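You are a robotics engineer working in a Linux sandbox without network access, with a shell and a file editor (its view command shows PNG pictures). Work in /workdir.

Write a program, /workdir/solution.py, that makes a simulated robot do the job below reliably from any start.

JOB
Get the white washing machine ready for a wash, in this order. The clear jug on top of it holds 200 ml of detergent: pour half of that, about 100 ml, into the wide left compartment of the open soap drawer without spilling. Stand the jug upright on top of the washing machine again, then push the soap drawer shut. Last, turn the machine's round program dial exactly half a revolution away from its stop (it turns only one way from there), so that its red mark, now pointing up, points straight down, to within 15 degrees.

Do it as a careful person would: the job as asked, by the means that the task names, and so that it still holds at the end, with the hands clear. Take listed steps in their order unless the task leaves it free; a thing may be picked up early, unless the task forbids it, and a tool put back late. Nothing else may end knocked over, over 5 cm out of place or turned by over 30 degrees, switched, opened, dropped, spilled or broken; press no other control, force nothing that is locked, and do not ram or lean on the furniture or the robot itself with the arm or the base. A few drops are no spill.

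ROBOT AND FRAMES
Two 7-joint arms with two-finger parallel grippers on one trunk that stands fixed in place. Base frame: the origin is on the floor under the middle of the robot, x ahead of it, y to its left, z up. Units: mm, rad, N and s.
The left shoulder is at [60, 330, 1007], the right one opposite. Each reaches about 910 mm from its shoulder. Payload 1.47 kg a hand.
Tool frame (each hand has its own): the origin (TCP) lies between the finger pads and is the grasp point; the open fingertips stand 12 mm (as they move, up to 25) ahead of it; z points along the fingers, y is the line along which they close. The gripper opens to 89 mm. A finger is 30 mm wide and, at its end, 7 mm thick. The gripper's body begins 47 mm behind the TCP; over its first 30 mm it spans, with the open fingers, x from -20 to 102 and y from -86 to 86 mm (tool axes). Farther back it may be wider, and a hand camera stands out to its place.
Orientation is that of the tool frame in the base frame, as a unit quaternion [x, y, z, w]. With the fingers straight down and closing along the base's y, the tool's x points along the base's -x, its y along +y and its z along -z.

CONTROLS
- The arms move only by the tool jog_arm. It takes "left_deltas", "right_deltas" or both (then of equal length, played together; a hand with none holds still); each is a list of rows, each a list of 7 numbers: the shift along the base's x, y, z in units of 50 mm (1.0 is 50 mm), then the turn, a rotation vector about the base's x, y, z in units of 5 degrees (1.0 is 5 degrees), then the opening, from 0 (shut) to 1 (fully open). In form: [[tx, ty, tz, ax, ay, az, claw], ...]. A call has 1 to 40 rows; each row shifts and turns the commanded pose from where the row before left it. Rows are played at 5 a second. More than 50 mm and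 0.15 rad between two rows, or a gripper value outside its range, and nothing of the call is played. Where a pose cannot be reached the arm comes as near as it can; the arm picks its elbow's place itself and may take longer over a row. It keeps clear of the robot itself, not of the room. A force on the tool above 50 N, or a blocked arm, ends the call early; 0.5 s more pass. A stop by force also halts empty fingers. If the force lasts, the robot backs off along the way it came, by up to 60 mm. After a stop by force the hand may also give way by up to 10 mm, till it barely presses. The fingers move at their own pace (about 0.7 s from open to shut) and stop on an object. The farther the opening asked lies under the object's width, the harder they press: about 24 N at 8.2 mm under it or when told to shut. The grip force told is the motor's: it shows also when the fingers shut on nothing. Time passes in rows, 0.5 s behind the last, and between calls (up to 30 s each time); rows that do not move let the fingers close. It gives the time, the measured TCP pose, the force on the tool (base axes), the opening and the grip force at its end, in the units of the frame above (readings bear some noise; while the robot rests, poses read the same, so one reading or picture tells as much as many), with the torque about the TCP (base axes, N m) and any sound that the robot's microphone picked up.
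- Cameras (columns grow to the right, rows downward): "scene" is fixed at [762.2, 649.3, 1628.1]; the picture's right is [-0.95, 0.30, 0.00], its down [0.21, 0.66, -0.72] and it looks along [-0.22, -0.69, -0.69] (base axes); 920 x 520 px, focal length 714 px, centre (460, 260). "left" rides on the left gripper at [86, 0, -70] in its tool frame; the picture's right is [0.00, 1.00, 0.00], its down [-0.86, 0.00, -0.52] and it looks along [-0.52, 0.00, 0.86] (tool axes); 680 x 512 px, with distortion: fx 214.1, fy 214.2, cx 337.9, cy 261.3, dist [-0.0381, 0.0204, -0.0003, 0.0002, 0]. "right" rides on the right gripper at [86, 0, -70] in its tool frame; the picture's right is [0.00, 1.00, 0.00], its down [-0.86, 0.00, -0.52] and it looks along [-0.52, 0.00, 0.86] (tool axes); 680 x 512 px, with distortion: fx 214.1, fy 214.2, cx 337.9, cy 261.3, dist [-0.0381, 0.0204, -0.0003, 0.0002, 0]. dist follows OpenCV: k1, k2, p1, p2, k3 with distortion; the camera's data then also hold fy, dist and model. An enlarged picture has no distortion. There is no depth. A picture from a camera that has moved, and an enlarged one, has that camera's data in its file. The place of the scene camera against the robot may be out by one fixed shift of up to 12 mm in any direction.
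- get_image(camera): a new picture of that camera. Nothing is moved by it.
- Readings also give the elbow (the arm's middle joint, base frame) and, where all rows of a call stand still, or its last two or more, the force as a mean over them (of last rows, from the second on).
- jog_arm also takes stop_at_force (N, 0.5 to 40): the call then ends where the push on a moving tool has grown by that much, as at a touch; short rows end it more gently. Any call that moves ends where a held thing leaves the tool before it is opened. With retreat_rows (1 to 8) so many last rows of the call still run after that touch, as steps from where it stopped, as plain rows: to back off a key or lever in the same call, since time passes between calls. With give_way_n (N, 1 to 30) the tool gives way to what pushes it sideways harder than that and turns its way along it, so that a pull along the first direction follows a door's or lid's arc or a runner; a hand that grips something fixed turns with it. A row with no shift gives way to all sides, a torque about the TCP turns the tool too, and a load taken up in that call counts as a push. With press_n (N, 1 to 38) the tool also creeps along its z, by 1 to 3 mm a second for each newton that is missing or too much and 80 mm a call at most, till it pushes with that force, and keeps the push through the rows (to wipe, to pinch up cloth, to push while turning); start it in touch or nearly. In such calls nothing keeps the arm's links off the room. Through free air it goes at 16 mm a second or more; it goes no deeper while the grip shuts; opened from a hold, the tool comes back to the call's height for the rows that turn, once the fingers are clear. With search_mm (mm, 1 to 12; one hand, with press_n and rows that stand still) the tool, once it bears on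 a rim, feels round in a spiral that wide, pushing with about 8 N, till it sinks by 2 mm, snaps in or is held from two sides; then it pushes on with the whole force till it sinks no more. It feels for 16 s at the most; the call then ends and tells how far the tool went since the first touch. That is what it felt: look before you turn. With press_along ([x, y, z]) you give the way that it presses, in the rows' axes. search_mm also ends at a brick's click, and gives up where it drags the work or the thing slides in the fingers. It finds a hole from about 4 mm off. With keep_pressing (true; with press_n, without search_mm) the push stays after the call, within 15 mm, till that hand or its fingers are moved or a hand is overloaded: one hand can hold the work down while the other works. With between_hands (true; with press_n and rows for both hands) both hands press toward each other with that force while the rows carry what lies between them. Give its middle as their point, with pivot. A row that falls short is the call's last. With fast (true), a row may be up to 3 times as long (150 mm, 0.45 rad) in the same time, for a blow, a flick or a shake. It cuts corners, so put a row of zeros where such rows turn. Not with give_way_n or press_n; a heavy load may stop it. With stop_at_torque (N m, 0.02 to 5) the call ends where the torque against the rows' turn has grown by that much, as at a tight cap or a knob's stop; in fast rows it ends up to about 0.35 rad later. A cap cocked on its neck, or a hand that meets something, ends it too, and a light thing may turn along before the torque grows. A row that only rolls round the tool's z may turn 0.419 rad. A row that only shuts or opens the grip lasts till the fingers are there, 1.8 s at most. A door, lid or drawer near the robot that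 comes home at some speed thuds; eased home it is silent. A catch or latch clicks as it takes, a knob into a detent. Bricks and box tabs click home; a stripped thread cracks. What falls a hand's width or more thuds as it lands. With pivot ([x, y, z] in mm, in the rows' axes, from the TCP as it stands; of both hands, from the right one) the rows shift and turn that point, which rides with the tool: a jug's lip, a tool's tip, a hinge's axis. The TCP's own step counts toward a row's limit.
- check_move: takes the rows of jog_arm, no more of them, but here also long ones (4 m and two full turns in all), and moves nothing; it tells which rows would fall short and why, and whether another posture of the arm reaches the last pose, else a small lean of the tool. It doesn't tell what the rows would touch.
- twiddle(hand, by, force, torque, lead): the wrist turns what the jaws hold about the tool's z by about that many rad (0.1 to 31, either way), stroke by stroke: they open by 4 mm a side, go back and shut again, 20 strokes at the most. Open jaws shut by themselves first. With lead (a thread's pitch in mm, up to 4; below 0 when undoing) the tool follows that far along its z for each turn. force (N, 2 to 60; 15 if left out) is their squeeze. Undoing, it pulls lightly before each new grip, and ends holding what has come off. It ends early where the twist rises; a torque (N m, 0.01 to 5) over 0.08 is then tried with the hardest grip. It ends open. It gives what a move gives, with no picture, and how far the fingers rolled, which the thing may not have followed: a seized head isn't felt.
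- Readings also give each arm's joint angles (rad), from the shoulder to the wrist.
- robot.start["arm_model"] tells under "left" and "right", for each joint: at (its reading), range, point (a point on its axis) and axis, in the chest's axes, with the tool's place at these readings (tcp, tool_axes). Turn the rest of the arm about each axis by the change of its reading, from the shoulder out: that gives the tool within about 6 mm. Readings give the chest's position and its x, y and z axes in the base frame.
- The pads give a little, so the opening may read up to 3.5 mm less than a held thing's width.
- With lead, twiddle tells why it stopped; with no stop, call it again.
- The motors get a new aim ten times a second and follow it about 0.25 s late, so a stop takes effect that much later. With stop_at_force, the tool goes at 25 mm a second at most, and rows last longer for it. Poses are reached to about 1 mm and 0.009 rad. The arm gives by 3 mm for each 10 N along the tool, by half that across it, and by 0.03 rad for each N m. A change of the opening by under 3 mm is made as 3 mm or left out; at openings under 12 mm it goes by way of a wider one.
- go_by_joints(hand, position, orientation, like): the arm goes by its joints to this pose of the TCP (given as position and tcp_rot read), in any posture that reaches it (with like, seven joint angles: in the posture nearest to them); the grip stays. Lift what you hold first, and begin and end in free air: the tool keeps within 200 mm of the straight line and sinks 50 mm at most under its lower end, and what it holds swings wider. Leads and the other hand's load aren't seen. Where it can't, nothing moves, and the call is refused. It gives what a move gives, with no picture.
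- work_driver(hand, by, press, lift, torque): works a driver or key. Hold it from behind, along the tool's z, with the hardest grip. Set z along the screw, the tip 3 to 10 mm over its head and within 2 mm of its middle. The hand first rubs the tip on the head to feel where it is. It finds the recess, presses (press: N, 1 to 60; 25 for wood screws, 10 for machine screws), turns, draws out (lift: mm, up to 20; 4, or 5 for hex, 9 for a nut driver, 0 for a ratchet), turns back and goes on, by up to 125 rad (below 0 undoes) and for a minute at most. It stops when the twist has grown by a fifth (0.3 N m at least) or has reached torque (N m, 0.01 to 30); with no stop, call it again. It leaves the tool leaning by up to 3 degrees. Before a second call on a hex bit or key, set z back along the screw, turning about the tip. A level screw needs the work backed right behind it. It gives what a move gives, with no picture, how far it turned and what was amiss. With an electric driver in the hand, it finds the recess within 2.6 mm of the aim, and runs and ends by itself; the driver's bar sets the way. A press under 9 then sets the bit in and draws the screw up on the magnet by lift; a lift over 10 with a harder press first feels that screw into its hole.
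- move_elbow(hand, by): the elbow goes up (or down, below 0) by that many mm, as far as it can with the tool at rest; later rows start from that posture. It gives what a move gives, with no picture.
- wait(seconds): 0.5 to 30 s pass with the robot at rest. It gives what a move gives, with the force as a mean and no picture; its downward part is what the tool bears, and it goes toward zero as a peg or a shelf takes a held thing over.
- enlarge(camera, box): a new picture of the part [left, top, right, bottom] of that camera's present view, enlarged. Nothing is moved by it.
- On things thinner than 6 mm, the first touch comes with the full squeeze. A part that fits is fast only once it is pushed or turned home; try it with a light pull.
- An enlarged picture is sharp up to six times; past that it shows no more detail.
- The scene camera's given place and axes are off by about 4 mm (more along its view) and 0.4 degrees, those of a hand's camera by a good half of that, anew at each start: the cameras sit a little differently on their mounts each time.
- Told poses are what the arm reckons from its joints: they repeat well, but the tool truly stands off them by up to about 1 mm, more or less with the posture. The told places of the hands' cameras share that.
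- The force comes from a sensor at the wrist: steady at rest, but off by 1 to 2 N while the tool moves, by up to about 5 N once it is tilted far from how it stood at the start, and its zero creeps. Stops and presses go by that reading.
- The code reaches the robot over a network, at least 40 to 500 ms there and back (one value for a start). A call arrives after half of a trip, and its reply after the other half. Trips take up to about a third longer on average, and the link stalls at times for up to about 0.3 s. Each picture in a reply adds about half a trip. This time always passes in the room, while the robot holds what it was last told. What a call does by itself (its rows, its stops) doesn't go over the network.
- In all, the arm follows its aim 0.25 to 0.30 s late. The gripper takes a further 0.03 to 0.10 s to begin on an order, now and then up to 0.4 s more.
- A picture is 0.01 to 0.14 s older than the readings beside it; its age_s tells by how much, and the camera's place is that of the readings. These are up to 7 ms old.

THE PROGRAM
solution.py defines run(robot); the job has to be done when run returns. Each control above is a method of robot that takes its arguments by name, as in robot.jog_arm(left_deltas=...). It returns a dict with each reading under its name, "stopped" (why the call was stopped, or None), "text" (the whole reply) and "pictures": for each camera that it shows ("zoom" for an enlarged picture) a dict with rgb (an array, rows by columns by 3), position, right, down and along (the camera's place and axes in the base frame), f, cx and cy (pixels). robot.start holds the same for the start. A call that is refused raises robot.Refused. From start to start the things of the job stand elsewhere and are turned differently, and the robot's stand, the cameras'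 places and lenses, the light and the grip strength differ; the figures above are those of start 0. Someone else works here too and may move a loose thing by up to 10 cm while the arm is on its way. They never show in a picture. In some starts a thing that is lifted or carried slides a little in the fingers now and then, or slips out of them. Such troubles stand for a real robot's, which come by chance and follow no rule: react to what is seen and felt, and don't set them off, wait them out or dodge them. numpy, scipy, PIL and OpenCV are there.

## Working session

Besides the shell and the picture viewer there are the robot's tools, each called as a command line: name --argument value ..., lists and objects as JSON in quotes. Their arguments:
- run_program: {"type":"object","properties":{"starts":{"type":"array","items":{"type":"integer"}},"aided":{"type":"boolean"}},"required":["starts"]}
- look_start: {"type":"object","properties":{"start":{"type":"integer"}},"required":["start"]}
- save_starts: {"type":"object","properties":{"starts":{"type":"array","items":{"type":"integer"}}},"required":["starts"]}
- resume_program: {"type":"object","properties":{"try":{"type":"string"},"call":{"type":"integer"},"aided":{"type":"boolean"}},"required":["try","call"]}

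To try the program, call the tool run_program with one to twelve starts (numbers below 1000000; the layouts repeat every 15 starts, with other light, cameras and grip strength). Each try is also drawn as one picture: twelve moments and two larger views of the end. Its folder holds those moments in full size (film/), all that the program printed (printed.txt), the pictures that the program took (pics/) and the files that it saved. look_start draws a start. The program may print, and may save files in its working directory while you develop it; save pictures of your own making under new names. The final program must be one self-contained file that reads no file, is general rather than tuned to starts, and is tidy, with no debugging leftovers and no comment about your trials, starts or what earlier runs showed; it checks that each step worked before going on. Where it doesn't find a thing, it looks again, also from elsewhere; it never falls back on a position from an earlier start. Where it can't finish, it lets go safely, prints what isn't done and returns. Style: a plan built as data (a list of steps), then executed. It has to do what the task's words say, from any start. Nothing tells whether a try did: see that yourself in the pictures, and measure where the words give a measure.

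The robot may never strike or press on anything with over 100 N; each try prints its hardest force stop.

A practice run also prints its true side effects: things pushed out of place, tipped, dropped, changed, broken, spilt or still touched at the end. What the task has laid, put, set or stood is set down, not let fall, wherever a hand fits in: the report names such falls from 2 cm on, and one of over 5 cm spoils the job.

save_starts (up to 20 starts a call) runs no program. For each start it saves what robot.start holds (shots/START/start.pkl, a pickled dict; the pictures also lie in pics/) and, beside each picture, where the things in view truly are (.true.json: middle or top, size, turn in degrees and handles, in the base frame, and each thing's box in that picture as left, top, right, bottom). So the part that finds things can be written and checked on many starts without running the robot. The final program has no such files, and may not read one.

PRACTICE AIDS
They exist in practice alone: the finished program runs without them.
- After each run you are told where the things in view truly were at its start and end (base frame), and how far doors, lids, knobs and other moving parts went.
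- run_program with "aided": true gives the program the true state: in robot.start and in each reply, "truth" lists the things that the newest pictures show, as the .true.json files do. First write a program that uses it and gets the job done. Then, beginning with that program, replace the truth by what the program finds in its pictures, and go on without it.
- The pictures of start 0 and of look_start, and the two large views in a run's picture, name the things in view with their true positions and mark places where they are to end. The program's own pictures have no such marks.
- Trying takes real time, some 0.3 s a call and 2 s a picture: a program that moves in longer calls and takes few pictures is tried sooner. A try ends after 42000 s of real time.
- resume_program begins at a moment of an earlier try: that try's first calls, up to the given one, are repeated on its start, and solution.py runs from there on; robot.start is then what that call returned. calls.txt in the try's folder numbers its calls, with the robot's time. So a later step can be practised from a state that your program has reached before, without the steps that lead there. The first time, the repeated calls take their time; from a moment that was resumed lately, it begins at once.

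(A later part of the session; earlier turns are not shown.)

```bash
cd /workdir && ls -la . src work runs | head -120 && cat src/a_head.py
```

```text
.:
total 56
drwxr-xr-x  8 agent agent  4096 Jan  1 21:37 .
drwxr-xr-x 22 root  root   4096 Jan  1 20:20 ..
drwxr-xr-x  2 agent agent  4096 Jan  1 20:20 pics
drwxr-xr-x 28 agent agent  4096 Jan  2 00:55 runs
drwxr-xr-x 17 agent agent  4096 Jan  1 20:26 shots
-rw-r--r--  1 agent agent 22597 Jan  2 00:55 solution.py
drwxr-xr-x  2 agent agent  4096 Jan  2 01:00 src
drwxr-xr-x  3 agent agent  4096 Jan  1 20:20 start0
drwxr-xr-x  2 agent agent  4096 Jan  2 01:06 work

runs:
total 112
drwxr-xr-x 28 agent agent 4096 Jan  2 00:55 .
drwxr-xr-x  8 agent agent 4096 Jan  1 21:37 ..
drwxr-xr-x  4 agent agent 4096 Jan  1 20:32 002_start0
drwxr-xr-x  4 agent agent 4096 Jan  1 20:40 003_start0
drwxr-xr-x  4 agent agent 4096 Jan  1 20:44 004_start11
drwxr-xr-x  4 agent agent 4096 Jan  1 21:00 005_start11
drwxr-xr-x  4 agent agent 4096 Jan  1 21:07 006_start0
drwxr-xr-x  4 agent agent 4096 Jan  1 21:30 007_start11
drwxr-xr-x  4 agent agent 4096 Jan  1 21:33 008_start0
drwxr-xr-x  4 agent agent 4096 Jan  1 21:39 009_start0
drwxr-xr-x  4 agent agent 4096 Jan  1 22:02 010_start0
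drwxr-xr-x  4 agent agent 4096 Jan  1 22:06 011_start0
drwxr-xr-x  4 agent agent 4096 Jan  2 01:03 012_start3
drwxr-xr-x  4 agent agent 4096 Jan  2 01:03 012_start4
drwxr-xr-x  4 agent agent 4096 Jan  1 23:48 013_start1
drwxr-xr-x  4 agent agent 4096 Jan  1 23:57 013_start10
drwxr-xr-x  4 agent agent 4096 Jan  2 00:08 013_start11
drwxr-xr-x  4 agent agent 4096 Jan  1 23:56 013_start12
drwxr-xr-x  4 agent agent 4096 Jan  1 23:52 013_start13
drwxr-xr-x  4 agent agent 4096 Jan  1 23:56 013_start14
drwxr-xr-x  4 agent agent 4096 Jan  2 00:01 013_start2
drwxr-xr-x  4 agent agent 4096 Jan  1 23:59 013_start5
drwxr-xr-x  4 agent agent 4096 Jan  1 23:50 013_start6
drwxr-xr-x  4 agent agent 4096 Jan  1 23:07 013_start7
drwxr-xr-x  4 agent agent 4096 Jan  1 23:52 013_start8
drwxr-xr-x  4 agent agent 4096 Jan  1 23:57 013_start9
drwxr-xr-x  3 agent agent 4096 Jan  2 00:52 014_start9
drwxr-xr-x  3 agent agent 4096 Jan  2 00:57 015_start9

src:
total 52
drwxr-xr-x 2 agent agent  4096 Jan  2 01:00 .
drwxr-xr-x 8 agent agent  4096 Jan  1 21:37 ..
-rw-r--r-- 1 agent agent  3927 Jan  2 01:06 a_head.py
-rw-r--r-- 1 agent agent 10304 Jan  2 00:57 b_arm.py
-rw-r--r-- 1 agent agent  5817 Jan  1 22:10 c_paths.py
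-rw-r--r-- 1 agent agent  4356 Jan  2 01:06 d_view.py
-rw-r--r-- 1 agent agent  8270 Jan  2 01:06 e_find.py

work:
total 11956
drwxr-xr-x 2 agent agent    4096 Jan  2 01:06 .
drwxr-xr-x 8 agent agent    4096 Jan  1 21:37 ..
-rw-r--r-- 1 agent agent    4495 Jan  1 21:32 base.py
-rw-r--r-- 1 agent agent    1410 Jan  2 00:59 cal_drawer.py
-rw-r--r-- 1 agent agent    2559 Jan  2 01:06 cal_jug.py
-rw-r--r-- 1 agent agent     741 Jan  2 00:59 col.py
-rw-r--r-- 1 agent agent    2122 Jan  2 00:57 data.py
-rw-r--r-- 1 agent agent    8236 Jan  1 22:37 dev2.py
-rw-r--r-- 1 agent agent    7711 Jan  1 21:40 dev_aided.py
-rw-r--r-- 1 agent agent    1042 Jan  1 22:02 dial_plan.py
-rw-r--r-- 1 agent agent    1004 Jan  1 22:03 dial_plan2.py
-rw-r--r-- 1 agent agent    1100 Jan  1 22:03 dial_plan3.py
-rw-r--r-- 1 agent agent    1051 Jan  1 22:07 dial_plan4.py
-rw-r--r-- 1 agent agent    1290 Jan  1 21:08 ikfit.py
-rw-r--r-- 1 agent agent    1271 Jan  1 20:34 kin.py
-rw-r--r-- 1 agent agent    1439 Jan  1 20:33 lib.py
-rw-r--r-- 1 agent agent    1151 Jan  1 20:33 m1.py
-rw-r--r-- 1 agent agent    1884 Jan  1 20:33 m2.py
-rw-r--r-- 1 agent agent     924 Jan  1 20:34 m3.py
-rw-r--r-- 1 agent agent    2857 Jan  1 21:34 m4.py
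-rw-r--r-- 1 agent agent 4142713 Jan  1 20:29 ov0.png
-rw-r--r-- 1 agent agent 3734457 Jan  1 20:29 ov1.png
-rw-r--r-- 1 agent agent 2047100 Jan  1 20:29 ov2.png
-rw-r--r-- 1 agent agent     912 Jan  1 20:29 overview.py
-rw-r--r-- 1 agent agent    1843 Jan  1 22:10 plan2.py
-rw-r--r-- 1 agent agent    1697 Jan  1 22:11 plan_test.py
-rw-r--r-- 1 agent agent     953 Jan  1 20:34 reach.py
-rw-r--r-- 1 agent agent 2167507 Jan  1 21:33 t.png
-rw-r--r-- 1 agent agent     768 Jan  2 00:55 t_dial.py
-rw-r--r-- 1 agent agent    1019 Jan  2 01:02 t_jug.py
-rw-r--r-- 1 agent agent    1063 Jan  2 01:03 t_level.py
-rw-r--r-- 1 agent agent     472 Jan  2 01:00 t_machine.py
-rw-r--r-- 1 agent agent     986 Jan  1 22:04 t_roll.py
-rw-r--r-- 1 agent agent     579 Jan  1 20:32 tile.py
-rw-r--r-- 1 agent agent     588 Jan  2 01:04 v1.py
"""Ready a washing machine: dose detergent, stand the jug back, shut the drawer, set the dial.

Lengths are in mm and angles in degrees (joint angles in rad). A pose is a 4 x 4 matrix.
Machine frame: origin on the floor under the middle of the front panel, x into the machine.
Jug frame: origin in the middle of its foot, z up its axis, x toward its handle.
"""
import functools
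import itertools

import cv2
import numpy as np
from scipy import ndimage
from scipy.optimize import least_squares
from scipy.spatial.transform import Rotation

X, Y, Z = np.eye(3)

# The job.
DOSE_ML = 100.0
DIAL_GOAL = 180.0

# The make of the washing machine, in its own frame; the drawer's x counts from its panel's face.
TOP_Z, HALF_WIDTH, DEPTH = 850.0, 298.0, 550.0
TRAY_Z, TRAY_FRONT = 812.5, 21.0
TRAY_WALLS = (100.2, 142.2, 186.5, 272.8)
PANEL_Z, PANEL_THICK, PANEL_Y = 819.0, 18.0, (85.0, 295.0)
LEDGE_Z, LEDGE_OUT, LEDGE_Y = 766.0, 26.0, (130.0, 250.0)
DIAL_Y, DIAL_Z, DIAL_HEIGHT = 5.0, 776.0, 21.5

# The make of the jug, in its own frame.
JUG_HEIGHT, FOOT_RADIUS, RIM_RADIUS, JUG_WALL, JUG_FLOOR = 150.0, 45.0, 50.5, 2.8, 4.0
BAR_X, BAR_RADIUS = 90.5, 6.0
HANDLE = np.array([(x, 0, z) for x, z in (
    (53, 130.5), (61, 129.7), (69, 128.7), (78, 127.5), (86, 123), (90, 115), (90.5, 106), (90.5, 97), (90.5, 88),
    (90.5, 79), (90.5, 70), (88.5, 62), (83, 56), (76, 52.5), (67, 49), (58, 45.4), (50, 42.2))])


class Unfinished(Exception):
    """A step could not be done or could not be confirmed."""


# ---------------------------------------------------------------------------------- geometry

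def shift(x=0.0, y=0.0, z=0.0):
    pose = np.eye(4)
    pose[:3, 3] = x, y, z
    return pose


def turn(axis, degrees):
    pose = np.eye(4)
    pose[:3, :3] = Rotation.from_rotvec(np.radians(degrees) * np.asarray(axis)).as_matrix()
    return pose


def aim(heading, pitch, roll=0.0):
    """Tool orientation: fingers toward a heading, pitched down, camera on top at roll 0."""
    return turn(Z, heading) @ turn(Y, 90 + pitch) @ turn(Z, 180 + roll)


def apply(pose, points):
    return np.asarray(points, float) @ pose[:3, :3].T + pose[:3, 3]


def wrap(degrees):
    return (degrees + 180.0) % 360.0 - 180.0


def yaw_of(pose):
    return np.degrees(np.arctan2(pose[1, 0], pose[0, 0]))


def tilt_of(pose):
    return np.degrees(np.arccos(np.clip(pose[2, 2], -1, 1)))


def rotation_between(a, b):
    return Rotation.from_matrix(b[:3, :3] @ a[:3, :3].T).as_rotvec()


def apart(a, b):
    """Distance and angle between two poses."""
    return np.linalg.norm(b[:3, 3] - a[:3, 3]), np.degrees(np.linalg.norm(rotation_between(a, b)))


def blend(a, b, shares):
    """Poses at these shares of the straight way from a to b."""
    shares = np.asarray(shares, float)[:, None]
    poses = np.tile(np.eye(4), (len(shares), 1, 1))
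    poses[:, :3, :3] = Rotation.from_rotvec(shares * rotation_between(a, b)).as_matrix() @ a[:3, :3]
    poses[:, :3, 3] = a[:3, 3] + shares * (b[:3, 3] - a[:3, 3])
    return poses


def route(stops, mm, degrees):
    """Small steps through the stops, without the first stop."""
    poses = []
    for a, b in zip(stops, stops[1:]):
        distance, angle = apart(a, b)
        count = int(np.ceil(max(distance / mm, angle / degrees, 1)))
        poses.extend(blend(a, b, np.arange(1, count + 1) / count))
    return poses


def ring(radius, z, count=48):
    angles = np.linspace(0, 2 * np.pi, count, endpoint=False)
    return np.c_[radius * np.cos(angles), radius * np.sin(angles), np.full(count, z)]


def jug_radius(z):
    return FOOT_RADIUS + (RIM_RADIUS - FOOT_RADIUS) * z / JUG_HEIGHT


def box_distance(points, boxes):
    """Distance of each point from the nearest of the boxes, given as (low corner, high corner)."""
    points = points[..., None, :]
    outside = np.maximum(np.maximum(boxes[:, 0] - points, points - boxes[:, 1]), 0)
    return np.sqrt((outside ** 2).sum(-1).min(-1))
```

```bash
cd /workdir && cat src/b_arm.py src/c_paths.py
```

```text
# -------------------------------------------------------------------------------------- arms

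# Spheres (x, y, z, radius) round the hand in the tool frame, and the robot's own stand.
HAND_SPHERES = np.array([(0, 0, -247, 56), (0, 0, -200, 50), (0, 0, -160, 52), (0, 0, -115, 52),
                         (0, 0, -85, 45), (0, 45, -60, 22), (0, -45, -60, 22), (86, 0, -75, 28),
                         (60, 0, -110, 20), (-40, 0, -96, 26)], float)
STAND = np.array([[(-200, -460, 0), (175, 460, 740)], [(-145, -45, 0), (-55, 45, 1900)]], float)


class Arm:
    """One arm: its readings, its moves and a model that foresees how it follows a path."""

    def __init__(self, robot, name):
        self.robot, self.name, self.other = robot, name, None
        self.side = 1.0 if name == "left" else -1.0
        model = robot.start["arm_model"][name]
        chest = np.array(robot.start["chest position"], float)
        self.zero = np.array(model["at"])
        self.low, self.high = np.array(model["range"]).T
        self.points = np.array(model["point"]) + chest
        self.axes = np.array(model["axis"]) / np.linalg.norm(model["axis"], axis=1)[:, None]
        self.tool = shift(*(model["tcp"] + chest))
        self.tool[:3, :3] = np.array(model["tool_axes"]).T
        self.read(robot.start)
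        self.goal, self.opening = self.pose, 1.0

    def read(self, reply):
        self.pose = shift(*reply[self.name + "_position"])
        self.pose[:3, :3] = Rotation.from_quat(reply[self.name + "_tcp_rot"]).as_matrix()
        self.joints = np.array(reply[self.name + "_joint angles"])
        self.force = np.array(reply[self.name + "_wrist_force"])
        self.gap = reply[self.name + "_finger_gap"]
        return reply

    def rows(self, poses):
        return [[*map(float, (b[:3, 3] - a[:3, 3]) / 50), *map(float, np.degrees(rotation_between(a, b)) / 5),
                 self.opening] for a, b in zip([self.goal, *poses], poses)]

    def play(self, poses, **options):
        """Play the poses as rows; returns why the arm was stopped, or None."""
        for first in range(0, len(poses), 40):
            part = route([self.goal, poses[first]], 45, 8)[:-1] + list(poses[first:first + 40])
            for chunk in filter(None, (part[:-40], part[-40:])):
                reply = self.read(self.robot.jog_arm(**{self.name + "_deltas": self.rows(chunk)}, **options))
                self.goal = self.pose if reply["stopped"] else chunk[-1]
                if reply["stopped"]:
                    return reply["stopped"]
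        return None

    def follow(self, poses):
        """Play the poses in free air and make sure that the hand got there."""
        stopped = self.play(poses)
        self.goal = self.pose
        distance, angle = apart(self.pose, poses[-1])
        if stopped or distance > 8 or angle > 3:
            raise Unfinished(f"the {self.name} hand did not get where it was sent ({stopped or 'out of reach'})")

    def move(self, *stops, mm=35.0, degrees=7.0):
        self.follow(route([self.goal, *stops], mm, degrees))

    def set_opening(self, opening):
        self.opening = opening
        self.play([self.goal] * 5)

    def forward(self, joints):
        """Tool poses, joint points and joint axes for a batch of postures."""
        rot, origin = np.tile(np.eye(3), (len(joints), 1, 1)), np.zeros((len(joints), 3))
        points, axes = [], []
        for point, axis, angle in zip(self.points, self.axes, (joints - self.zero).T):
            points.append(rot @ point + origin)
            axes.append(rot @ axis)
            skew = np.cross(np.eye(3), axis)
            rot = rot @ (np.eye(3) + np.sin(angle)[:, None, None] * skew
                         + (1 - np.cos(angle))[:, None, None] * (skew @ skew))
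            origin = points[-1] - rot @ point
        poses = np.tile(np.eye(4), (len(joints), 1, 1))
        poses[:, :3, :3], poses[:, :3, 3] = rot, origin
        return poses @ self.tool, np.stack(points, 1), np.stack(axes, 1)

    def solve(self, goals, joints, rounds):
        """Least-motion inverse kinematics, as the arm's own; returns postures and which arrived."""
        for left in range(rounds, -1, -1):
            poses, points, axes = self.forward(joints)
            error = np.c_[(goals[:, :3, 3] - poses[:, :3, 3]) / 300,
                          np.cross(poses[:, :3, :3], goals[:, :3, :3], axis=1).sum(2) / 2]
            if not left:
                facing = np.einsum("nij,nij->n", poses[:, :3, :3], goals[:, :3, :3]) > 2
                return joints, facing & (np.linalg.norm(error, axis=1) < 0.006)
            jacobian = np.concatenate([np.cross(axes, poses[:, None, :3, 3] - points) / 300, axes], 2)
            gram = jacobian.transpose(0, 2, 1) @ jacobian + 1e-3 * np.eye(6)
            step = (jacobian @ np.linalg.solve(gram, error[..., None]))[..., 0]
            step /= np.maximum(1, np.abs(step).max(1, keepdims=True) / 0.4)
            joints = np.clip(joints + step, self.low, self.high)

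    def spheres(self, joints):
        """Centres and radii of spheres round the links and the hand; the upper arm comes first."""
        poses, points, _ = self.forward(joints)
        shoulder, elbow, wrist = points[:, 1], points[:, 3], points[:, 5]
        links = [(shoulder + elbow) / 2, elbow, (2 * elbow + wrist) / 3, (elbow + 2 * wrist) / 3, wrist]
        hand = HAND_SPHERES[:, :3] @ poses[:, :3, :3].transpose(0, 2, 1) + poses[:, None, :3, 3]
        return np.concatenate([np.stack(links, 1), hand], 1), np.r_[85, 100, 80, 60, 80, HAND_SPHERES[:, 3]]

    def ease(self, joints, room):
        """How easy each posture is: 1 with ample room and joint travel, 0 or less where it is unfit."""
        centres, radii = self.spheres(joints)
        base = self.points[0]
        column = np.array([[(*(base[:2] - 45), 700), (*(base[:2] + 45), base[2] + 40)]])
        others = self.other.spheres(self.other.joints[None])[0][0]
        between = np.linalg.norm(centres[:, :, None] - others[:7], axis=-1) - radii[:, None] - radii[:7]
        clear = np.minimum.reduce([(room.distance(centres) - radii).min(1), between.min((1, 2)) - 40,
                                   (box_distance(centres[:, 3:], column) - radii[3:]).min(1) - 25])
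        travel = np.minimum(joints - self.low, self.high - joints).min(1)
        bent = joints[:, 3] - 0.6
        return np.minimum.reduce([(clear - 4) / 25, (travel - 0.1) / 0.45, bent / 0.55, np.ones(len(joints))])

    def foresee(self, paths, joints, room):
        """Follow a batch of paths from these postures; returns the last postures and the least ease."""
        joints, least = joints.copy(), self.ease(joints, room)
        for goals in paths.transpose(1, 0, 2, 3):
            live = np.flatnonzero(least > 0)
            if not len(live):
                break
            new, arrived = self.solve(goals[live], joints[live], 3)
            calm = (0.7 - np.abs(new - joints[live]).max(1)) / 0.35
            least[live] = np.where(arrived, np.minimum.reduce([least[live], calm, self.ease(new, room)]), -1)
            joints[live] = new
        return joints, least

    def can_follow(self, path, room):
        path = np.array(route([self.pose, *path], 30, 8))
        return self.foresee(path[None], self.joints[None], room)[1][0] > 0

    def best_start(self, paths, merits, room, tries=40):
        """Choose a path and the posture to begin it in; returns (score, path's index, posture) or None."""
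        paths = [route([path[0], *path], 30, 8) for path in paths]
        length = max(map(len, paths))
        paths = np.array([path + path[-1:] * (length - len(path)) for path in paths])
        index = np.repeat(np.arange(len(paths)), tries)
        seeds = np.random.default_rng(0).uniform(0.8 * self.low + 0.2 * self.high,
                                                 0.2 * self.low + 0.8 * self.high, (len(index), 7))
        joints, arrived = self.solve(paths[index, 0], seeds, 25)
        index, joints = index[arrived], joints[arrived]
        if not len(index):
            return None
        least = self.foresee(paths[index], joints, room)[1]
        for share in np.linspace(0.1, 0.9, 9):
            least[self.ease(self.joints + share * (joints - self.joints), room) < -0.6] = -1
        score = np.sqrt(np.maximum(least, 0)) + np.array(merits)[index] - 0.02 * np.abs(joints - self.joints).sum(1)
        score[least <= 0] = -np.inf
        best = np.argmax(score)
        return (score[best], index[best], joints[best]) if least[best] > 0 else None

    def swing(self, pose, posture):
        """Go by the joints through free air."""
        reply = self.read(self.robot.go_by_joints(
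            hand=self.name, position=pose[:3, 3].tolist(), like=posture.tolist(),
            orientation=Rotation.from_matrix(pose[:3, :3]).as_quat().tolist()))
        self.goal = self.pose
        if reply["stopped"] or apart(self.pose, pose)[0] > 10:
            raise Unfinished(f"the {self.name} arm did not reach its posture")


class Room:
    """What the arms keep clear of: the machine, what stands on and beside it, and the robot itself."""

    def __init__(self, machine, slide, things=()):
        self.machine, self.slide, self.things = machine, slide, list(things)

    def furniture(self):
        """The machine with the furniture in line with it, and the drawer's tray, panel and ledge."""
        face = -self.slide
        return np.array([[(0, -2000, 0), (DEPTH, 2000, TOP_Z)],
                         [(face, TRAY_WALLS[0], 730), (0, TRAY_WALLS[-1], TRAY_Z)],
                         [(face, PANEL_Y[0], 720), (face + PANEL_THICK, PANEL_Y[1], PANEL_Z)],
                         [(face - LEDGE_OUT, LEDGE_Y[0], 745), (face, LEDGE_Y[1], LEDGE_Z)]])

    def distance(self, points):
        keep_out = [[(-90, -2000, 0), (0, 2000, 680)],
                    [(20, -2000, 0), (DEPTH, -HALF_WIDTH - 10, 1130)],
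                    [(50, HALF_WIDTH + 250, 0), (DEPTH, 2000, 980)],
                    [(140, HALF_WIDTH + 60, 0), (DEPTH, 2000, 1060)],
                    [(310, -2000, 1230), (DEPTH, 2000, 2000)]]
        boxes = np.array([*self.furniture(), *keep_out, *self.things], float)
        return np.minimum(box_distance(apply(np.linalg.inv(self.machine), points), boxes), box_distance(points, STAND))


# ------------------------------------------------------------------------------------- paths

GRIP_Z, CARRY_LIFT, LAST_TILT = 95.0, 50.0, 86.0
FINGERTIP, DIAL_REACH = 24.5, 27.0
LIP = np.array([-RIM_RADIUS, 0.0, JUG_HEIGHT])
JUG_SKIN = np.vstack([ring(jug_radius(z), z, 24) for z in np.linspace(0, JUG_HEIGHT, 31)])


def handle_grip(side, swing, pitch):
    """Tool pose in the jug frame with one finger through the handle; swing 90 is square to it."""
    return shift(BAR_X, 0, GRIP_Z) @ aim(side * (swing - 180), pitch) @ shift(z=-4)


def gate(room, pose):
    """The pose carried up into the free air before the machine, where the arm may swing."""
    x, y, _ = apply(np.linalg.inv(room.machine), pose[:3, 3])
    free = pose.copy()
    free[:3, 3] = apply(room.machine, (min(x, -40), np.clip(y, -60, 280), 1130))
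    return free


def way_in(room, grip):
    """Stops from the free air to a grip: gate, high and near looking places, mouth, grip."""
    near = shift(z=15) @ grip @ shift(z=-85)
    high = shift(z=90) @ grip @ shift(z=-110)
    return [gate(room, high), high, near, grip @ shift(z=-50), grip]


class PourPath:
    """The jug's poses while it tips over the wide compartment, its handle toward a bearing."""

    def __init__(self, room, bearing):
        self.room, self.bearing = room, bearing
        middle = ((TRAY_FRONT - room.slide) / 2 - 8, (TRAY_WALLS[2] + TRAY_WALLS[3]) / 2, 0)
        self.spot = middle + 12 * turn(Z, bearing)[:3, 0]
        self.tilts = np.arange(0.0, LAST_TILT + 1, 2)
        boxes, heights = room.furniture(), []
        for tilt in self.tilts:
            skin = apply(self.placed(tilt, 0.0), JUG_SKIN)[:, None]
            over = ((skin[..., :2] > boxes[:, 0, :2] - 12) & (skin[..., :2] < boxes[:, 1, :2] + 12)).all(-1)
            heights.append((boxes[:, 1, 2] - skin[..., 2])[over].max() + 14)
        margin = np.interp(self.tilts, (0, 50, 66), (TOP_Z + CARRY_LIFT + JUG_HEIGHT - heights[0], 25, 0))
        self.heights = np.maximum.accumulate((heights + margin)[::-1])[::-1]

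    def placed(self, tilt, height):
        return shift(*self.spot[:2], height) @ turn(Z, self.bearing) @ turn(Y, -tilt) @ shift(*-LIP)

    def at(self, tilt):
        return self.room.machine @ self.placed(tilt, np.interp(tilt, self.tilts, self.heights))

    def between(self, first, last, step):
        count = int(np.ceil(abs(last - first) / step)) + 1
        return [self.at(tilt) for tilt in np.linspace(first, last, count + 1)[1:]]


def jug_errands(room, jug):
    """Ways to take the jug by its handle and tip it over the drawer: (grip, pour, path, merit)."""
    pours = [PourPath(room, bearing) for bearing in (70, 90, 115, 145, 180, 215, 245, 270, 290)]
    errands = []
    for side, swing, pitch in itertools.product((1, -1), (80, 70, 60), (12, 24)):
        grip = handle_grip(side, swing, pitch)
        if abs(wrap(yaw_of(jug) + side * (swing - 180))) > 115:
            continue
        for pour in pours:
            if abs(wrap(pour.bearing + side * (swing - 180))) > 100:
                continue
            carried = route([jug, shift(z=CARRY_LIFT) @ jug, pour.at(0)], 30, 8) + pour.between(0, LAST_TILT, 8)
            merit = -0.008 * (pour.heights[-6] - TRAY_Z) - 0.01 * (80 - swing)
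            errands.append((grip, pour, way_in(room, jug @ grip) + [pose @ grip for pose in carried], merit))
    return errands


def jug_turnings(room, jug):
    """Ways to pinch the jug's rim and set it down with its handle to one side: (new pose, path, merit)."""
    x, y, _ = apply(np.linalg.inv(room.machine), jug[:3, 3])
    spot = apply(room.machine, (np.clip(x, 80, max(130, x - 100)), y, TOP_Z))
    turnings = []
    for heading, side, pitch, yaw in itertools.product(range(-75, 76, 30), (1, -1), (80, 65, 50), (95, -95)):
        by = wrap(yaw - yaw_of(jug))
        if abs(heading + by) > 100 or abs(wrap(heading + 90 * side - yaw_of(jug))) < 45:
            continue
        pinch = turn(Z, heading - yaw_of(jug)) @ shift(0, side * (RIM_RADIUS - 2.5), JUG_HEIGHT - 3) @ aim(0, pitch)
        new = shift(*spot) @ turn(Z, yaw)
        carried = route([jug, shift(z=10) @ jug, shift(z=10) @ new, new], 10, 5)
        above, after = shift(z=70) @ jug @ pinch, shift(z=70) @ new @ pinch
        path = [gate(room, above), above] + [pose @ pinch for pose in [jug, *carried]] + [after, gate(room, after)]
        turnings.append((new, path, 0.01 * pitch - 0.002 * abs(by)))
    return turnings


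def drawer_pushes(room):
    """Ways to push the drawer's panel with shut fingertips: gate, looking place, start, end, and away."""
    paths = []
    for heading, pitch in itertools.product((-30, 0, 30), (25, 40)):
        corners = apply(aim(heading, pitch), list(itertools.product((-15, 15), (-7, 7), (FINGERTIP,))))
        tip = room.machine @ shift(*(np.array([0, np.mean(PANEL_Y), PANEL_Z - 13]) - corners[corners[:, 0].argmax()]))
        look, start, end, clear, away = (tip @ shift(x, 0, z) @ aim(heading, pitch) for x, z in (
            (-room.slide - 30, 110), (-room.slide - 25, 0), (-8, 0), (-70, 0), (-150, 110)))
        paths.append([gate(room, look), look, start, end, clear, away, gate(room, away)])
    return paths


def on_dial(dial, roll):
    """Tool pose with the fingertips round the dial, just short of the panel."""
    return dial @ shift(-DIAL_REACH) @ aim(0, 0, roll)


def dial_ways(room, dial):
    """Ways to come down over the dial and give it quarter turns: (first roll, path)."""
    ways = []
    for first in (-105, -90, -70, -45, -20, 0):
        rest = on_dial(dial, np.clip(0, first, first + 90))
        look = shift(-10, 0, 75) @ rest
        strokes = [on_dial(dial, first + roll) for roll in (0, 90, 0, 90)]
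        ways.append((first, [gate(room, look), look, rest, *strokes, rest, look]))
    return ways
```

```bash
cd /workdir && cat src/d_view.py src/e_find.py
```

```text
# ----------------------------------------------------------------------------------- cameras

class View:
    """A picture with its camera's place and lens, and the measures that are read from it."""

    def __init__(self, picture):
        self.rgb = np.asarray(picture["rgb"])
        self.pose = shift(*picture["position"])
        self.pose[:3, :3] = np.array([picture["right"], picture["down"], picture["along"]]).T
        self.focal = np.array([picture["f"], picture.get("fy") or picture["f"]], float)
        self.centre = np.array([picture["cx"], picture["cy"]], float)
        self.bend = picture["dist"][:2] if picture.get("dist") is not None else (0.0, 0.0)
        self.size = np.array(self.rgb.shape[1::-1])
        self.shades = np.log(self.rgb.astype(np.float32) + 12)
        self.fields = {}

    def project(self, points, pose=None):
        pose = self.pose if pose is None else pose
        local = (np.asarray(points, float) - pose[:3, 3]) @ pose[:3, :3]
        flat = local[..., :2] / np.maximum(local[..., 2:], 1.0)
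        r2 = np.minimum((flat ** 2).sum(-1, keepdims=True), 4.0)
        return self.centre + self.focal * flat * (1 + self.bend[0] * r2 + self.bend[1] * r2 ** 2)

    def pixels_per_mm(self, point):
        return self.focal[0] / max((point - self.pose[:3, 3]) @ self.pose[:3, 2], 30.0)

    def sample(self, image, pixels):
        """The image's values at these pixels; 0 outside it."""
        flat = np.clip(pixels, -9, 9999).astype(np.float32).reshape(-1, 2)
        padded = np.resize(flat, (-(-len(flat) // 1024), 1024, 2))
        values = cv2.remap(image, padded, None, cv2.INTER_LINEAR)
        return values.reshape(-1, *image.shape[2:])[:len(flat)].reshape(*pixels.shape[:-1], *image.shape[2:])

    def crests(self):
        """Thin edges, each pixel with its direction as a doubled angle; faint ones count nearly in full."""
        tint = self.shades - self.shades.mean(2, keepdims=True)
        layers = cv2.GaussianBlur(np.dstack([self.shades.mean(2), 1.2 * tint]), (0, 0), 1.3)
        dx, dy = (cv2.Sobel(layers, cv2.CV_32F, *order) for order in ((1, 0), (0, 1)))
        power = (dx * dx + dy * dy).sum(2)
        field = np.dstack([(dx * dx - dy * dy).sum(2), 2 * (dx * dy).sum(2)])
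        angle = np.arctan2(field[..., 1], field[..., 0]) / 2
        across = np.dstack([np.cos(angle), np.sin(angle)])
        pixels = np.dstack(np.meshgrid(*map(np.arange, self.size)))
        crest = power >= np.maximum(self.sample(power, pixels + across), self.sample(power, pixels - across))
        return field * (crest / (power + 14 * np.percentile(power, 30) + 1e-4))[..., None]

    def edge_field(self, spread):
        """The thin edges spread over so many pixels, at their full height."""
        spread = round(max(spread, 1.0), 1)
        if spread not in self.fields:
            self.fields[spread] = cv2.GaussianBlur(self.crests, (0, 0), spread) * (2.5 * spread)
        return self.fields[spread]

    def edge_match(self, edges, spread):
        """How well each edge piece (two points) lies on an edge of the picture, from -1 to 1."""
        ends = self.project(edges)
        u, v = np.moveaxis(ends[..., 1, :] - ends[..., 0, :], -1, 0)
        field = self.sample(self.edge_field(spread), ends.mean(-2))
        return (field[..., 0] * (v * v - u * u) - field[..., 1] * 2 * u * v) / (u * u + v * v + 1e-9)


class Eyes:
    """Takes pictures, whole or enlarged round given points."""

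    def __init__(self, robot, arms):
        self.robot, self.arms = robot, arms
        self.lenses = {name: View(picture) for name, picture in robot.start["pictures"].items()}
        self.mounts = {name: np.linalg.inv(arm.pose) @ self.lenses[name].pose for name, arm in arms.items()}

    def whole(self, camera):
        return View(self.robot.get_image(camera=camera)["pictures"][camera])

    def close_up(self, camera, points):
        lens = self.lenses[camera]
        pose = self.arms[camera].pose @ self.mounts[camera] if camera in self.arms else lens.pose
        pixels = lens.project(points, pose)
        low = np.clip(pixels.min(0), 0, lens.size - 60)
        high = np.clip(pixels.max(0), low + 60, lens.size)
        box = [int(value) for value in (*low, *high)]
        return View(self.robot.enlarge(camera=camera, box=box)["pictures"]["zoom"])


# ----------------------------------------------------------------------------------- finding

def grid(*axes):
    return np.stack(np.meshgrid(*axes, indexing="ij"), -1).reshape(-1, len(axes)).astype(float)


def placements(x, y, z, yaw):
    """A batch of upright poses."""
    poses = np.tile(np.eye(4), (len(x), 1, 1))
    poses[:, :3, :3] = Rotation.from_rotvec(np.radians(yaw)[:, None] * Z).as_matrix()
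    poses[:, 0, 3], poses[:, 1, 3], poses[:, 2, 3] = x, y, z
    return poses


def carry(poses, points):
    """The points (one set, or a set for each pose) as each of a batch of poses places them."""
    flat = points.reshape(len(points), -1, 3) @ poses[:, :3, :3].transpose(0, 2, 1) + poses[:, None, :3, 3]
    return flat.reshape(len(poses), *points.shape[1:])


def chain(points):
    """Edge pieces between the successive points of a line."""
    return np.stack([points[..., :-1, :], points[..., 1:, :]], -2)


def line(a, b, count):
    return chain(np.linspace(a, b, count + 1))


def rate(score, candidates):
    return np.concatenate([score(part) for part in np.array_split(candidates, len(candidates) // 2000 + 1)])


def climb(score, start, spread, rounds=9, count=240):
    """Seek the best score near a start by drawing ever closer clouds of candidates."""
    random, mean, cover = np.random.default_rng(0), np.array(start, float), np.diag(np.square(spread, dtype=float))
    for _ in range(rounds):
        candidates = np.vstack([mean, random.multivariate_normal(mean, cover, count)])
        best = candidates[np.argsort(-score(candidates))[:count // 8]]
        cover = 0.75 * (best - mean).T @ (best - mean) / len(best) + 0.15 * cover
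        mean = best.mean(0)
    return mean, score(mean[None])[0]


def match(views, edges, blur):
    """Mean match of batches of edges in the views, forgiving misses by about blur mm."""
    middle = edges[0].mean((0, 1))
    return np.mean([view.edge_match(edges, blur * view.pixels_per_mm(middle)).mean(1) for view in views], 0)


PANEL_EDGES = np.concatenate([
    line((3, 92, 818), (3, 288, 818), 8), line((0, 133, LEDGE_Z), (0, 247, LEDGE_Z), 8),
    line((-LEDGE_OUT, 133, 765), (-LEDGE_OUT, 247, 765), 8),
    *(line((-LEDGE_OUT + 3, y, LEDGE_Z), (-3, y, LEDGE_Z), 5) for y in LEDGE_Y)])
TRAY_EDGES = np.concatenate([
    line((19, 92, 820), (19, 288, 820), 10),
    *(line((45, y + 0.5, 814), (135, y + 0.5, 814), 9) for y in TRAY_WALLS)])
DIAL_EDGES = chain(ring(21, 0, 32)[[*range(32), 0]][:, ::-1] + (-DIAL_HEIGHT, DIAL_Y, DIAL_Z))
BODY_EDGES = np.concatenate([line((-1, -120, 834), (-1, 280, 834), 20), DIAL_EDGES[::2]])


def drawer_score(views, blur):
    edges = np.concatenate([PANEL_EDGES, TRAY_EDGES])[None]
    return lambda at: match(views, carry(placements(at[:, 0], at[:, 1], 0, at[:, 2]), edges), blur)


def spot_drawer(views):
    """Rough (x, y, yaw) of the open drawer's face, sought all over the space before the robot."""
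    candidates = grid(np.arange(250, 700, 6), np.arange(-420, 200, 6), np.arange(-15, 16, 5))
    scores = rate(drawer_score(views, 3.0), candidates)
    return max((climb(drawer_score(views, 2.0), candidates[index], (4, 4, 2), 5, 80)
                for index in np.argsort(-scores)[:12]), key=lambda found: found[1])[0]


def fit_machine(view, rough):
    """The machine's (x, y, yaw) and the drawer's slide from a close-up, and how well they match it."""
    at = climb(drawer_score([view], 2.5), rough, (6, 6, 1.5))[0]
    at, quality = climb(drawer_score([view], 0.8), at, (2, 2, 0.5))
    face, slides = shift(*at[:2]) @ turn(Z, at[2]), np.arange(100.0, 205)
    scores = match([view], apply(face, BODY_EDGES + slides[:, None, None, None] * X), 1.0)
    slide = slides[scores.argmax()]
    return np.array([*apply(face, slide * X)[:2], at[2], slide]), quality, scores.max()


def top_shade(view, machine):
    """The colour of the machine's bare top in this view."""
    pixels = view.project(apply(machine, grid(np.arange(20, 300, 12), np.arange(-270, 280, 12), [TOP_Z])))
    shades = view.sample(view.shades, pixels[((pixels > 1) & (pixels < view.size - 2)).all(1)])
    shades = shades[shades.mean(1) >= np.percentile(shades.mean(1), 40)] if len(shades) > 20 else view.shades
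    return np.median(shades.reshape(-1, 3), 0)


def colour_parts(shades):
    """Brightness, blue against red, and green against both."""
    red, green, blue = np.moveaxis(shades, -1, 0)
    return (red + green + blue) / 3, blue - red, green - (red + blue) / 2


def detergent_map(view, white):
    """How like the detergent, seen through the jug, each pixel is beside a white surface."""
    light, blue, green = colour_parts(cv2.GaussianBlur(view.shades, (0, 0), 1.0) - white)
    return np.exp(-((light + 0.85) / 0.35) ** 4 - ((blue - 0.2) / 0.16) ** 4 - ((green + 0.05) / 0.1) ** 4)


def arcs(radius, z, angles):
    radius, z, angles = np.broadcast_arrays(radius, z, angles)
    return np.stack([radius * np.cos(angles), radius * np.sin(angles), z], -1)


def jug_edges(view, poses, levels):
    """The edges that a view shows of a batch of jugs: (vessel, detergent, handle)."""
    eye = np.einsum("nji,nj->ni", poses[:, :3, :3], view.pose[:3, 3] - poses[:, :3, 3])
    toward = np.arctan2(eye[:, 1], eye[:, 0])[:, None]
    reach, full = np.hypot(eye[:, 0], eye[:, 1])[:, None], np.linspace(-np.pi, np.pi, 33)

    def graze(inset):
        return np.arccos(np.clip((jug_radius(eye[:, 2:]) - inset) / reach, -1, 1))

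    def flanks(inset, heights):
        return [chain(arcs(jug_radius(heights) - inset, heights, toward + side * graze(inset))) for side in (1, -1)]

    def front(inset, z):
        return chain(arcs(jug_radius(z) - inset, z, toward + graze(inset) * np.linspace(-1, 1, 13)))

    surface = arcs(1.0, 0.0, toward + full)
    slope = -(surface * poses[:, None, 2, :3]).sum(-1) / poses[:, 2:3, 2]
    heights = levels[:, None] + slope * (jug_radius(levels[:, None]) - JUG_WALL)
    vessel = [chain(arcs(RIM_RADIUS, JUG_HEIGHT, toward + full)), front(0.0, 0.0), *flanks(0.0, np.linspace(5, 145, 15))]
    detergent = [chain(arcs(jug_radius(heights) - JUG_WALL, heights, toward + full)), front(JUG_WALL, JUG_FLOOR),
                 *flanks(JUG_WALL, JUG_FLOOR + (levels[:, None] - JUG_FLOOR) * np.linspace(0, 1, 4))]
    across = np.cross(np.gradient(HANDLE, axis=0), HANDLE - eye[:, None])
    across *= BAR_RADIUS / np.linalg.norm(across, axis=-1, keepdims=True)
    handle = [chain(HANDLE + across), chain(HANDLE - across)]
    return [carry(poses, np.concatenate(part, 1)) for part in (vessel, detergent, handle)]


def jug_score(views, poses, levels, blur, weights=(1, 1, 1)):
    scores = [[match([view], edges, blur) for edges in jug_edges(view, poses, levels)] for view in views]
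    return np.average(np.mean(scores, 0), 0, weights)


def spot_jug(views, machine):
    """Rough place of the jug's foot, sought all over the machine's top, and how sure it is."""
    places = apply(machine, grid(np.arange(30, DEPTH - 30, 6), np.arange(30 - HALF_WIDTH, HALF_WIDTH - 30, 6), [TOP_Z]))
    inside = np.vstack([ring(radius, z, 8) for radius in (15, 34) for z in (10, 22)])
    scores = []
    for view in views:
        likeness = detergent_map(view, top_shade(view, machine))
        within, around = (view.sample(likeness, view.project(places[:, None] + points)).mean(1)
                          for points in (inside, ring(66, 0, 16)))
        scores.append(within - around)
    scores = np.mean(scores, 0)
    return places[scores.argmax()], scores.max()


def fit_jug(views, place, level):
    """The standing jug near a rough place: its pose, its level, and how well body and handle match."""
    def score(blur, weights):
        return lambda at: jug_score(views, placements(at[:, 0], at[:, 1], TOP_Z, at[:, 2]), at[:, 3], blur, weights)

    at = climb(score(2.5, (1, 2, 0)), (*place[:2], 0, level), (7, 7, 0, 5), 7)[0]
    at = climb(score(1.0, (1, 2, 0)), at, (2, 2, 0, 2), 6)[0]
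    turned = grid(at[:1], at[1:2], np.arange(-180, 180, 1.5), at[3:])
    at = climb(score(0.6, (1, 1.5, 1)), turned[score(1.2, (0, 0, 1))(turned).argmax()], (1, 1, 1.5, 1), 6)[0]
    body, handle = (score(0.8, weights)(at[None])[0] for weights in ((1, 1, 0), (0, 0, 1)))
    return shift(*at[:2], TOP_Z) @ turn(Z, at[2]), at[3], body, handle
```

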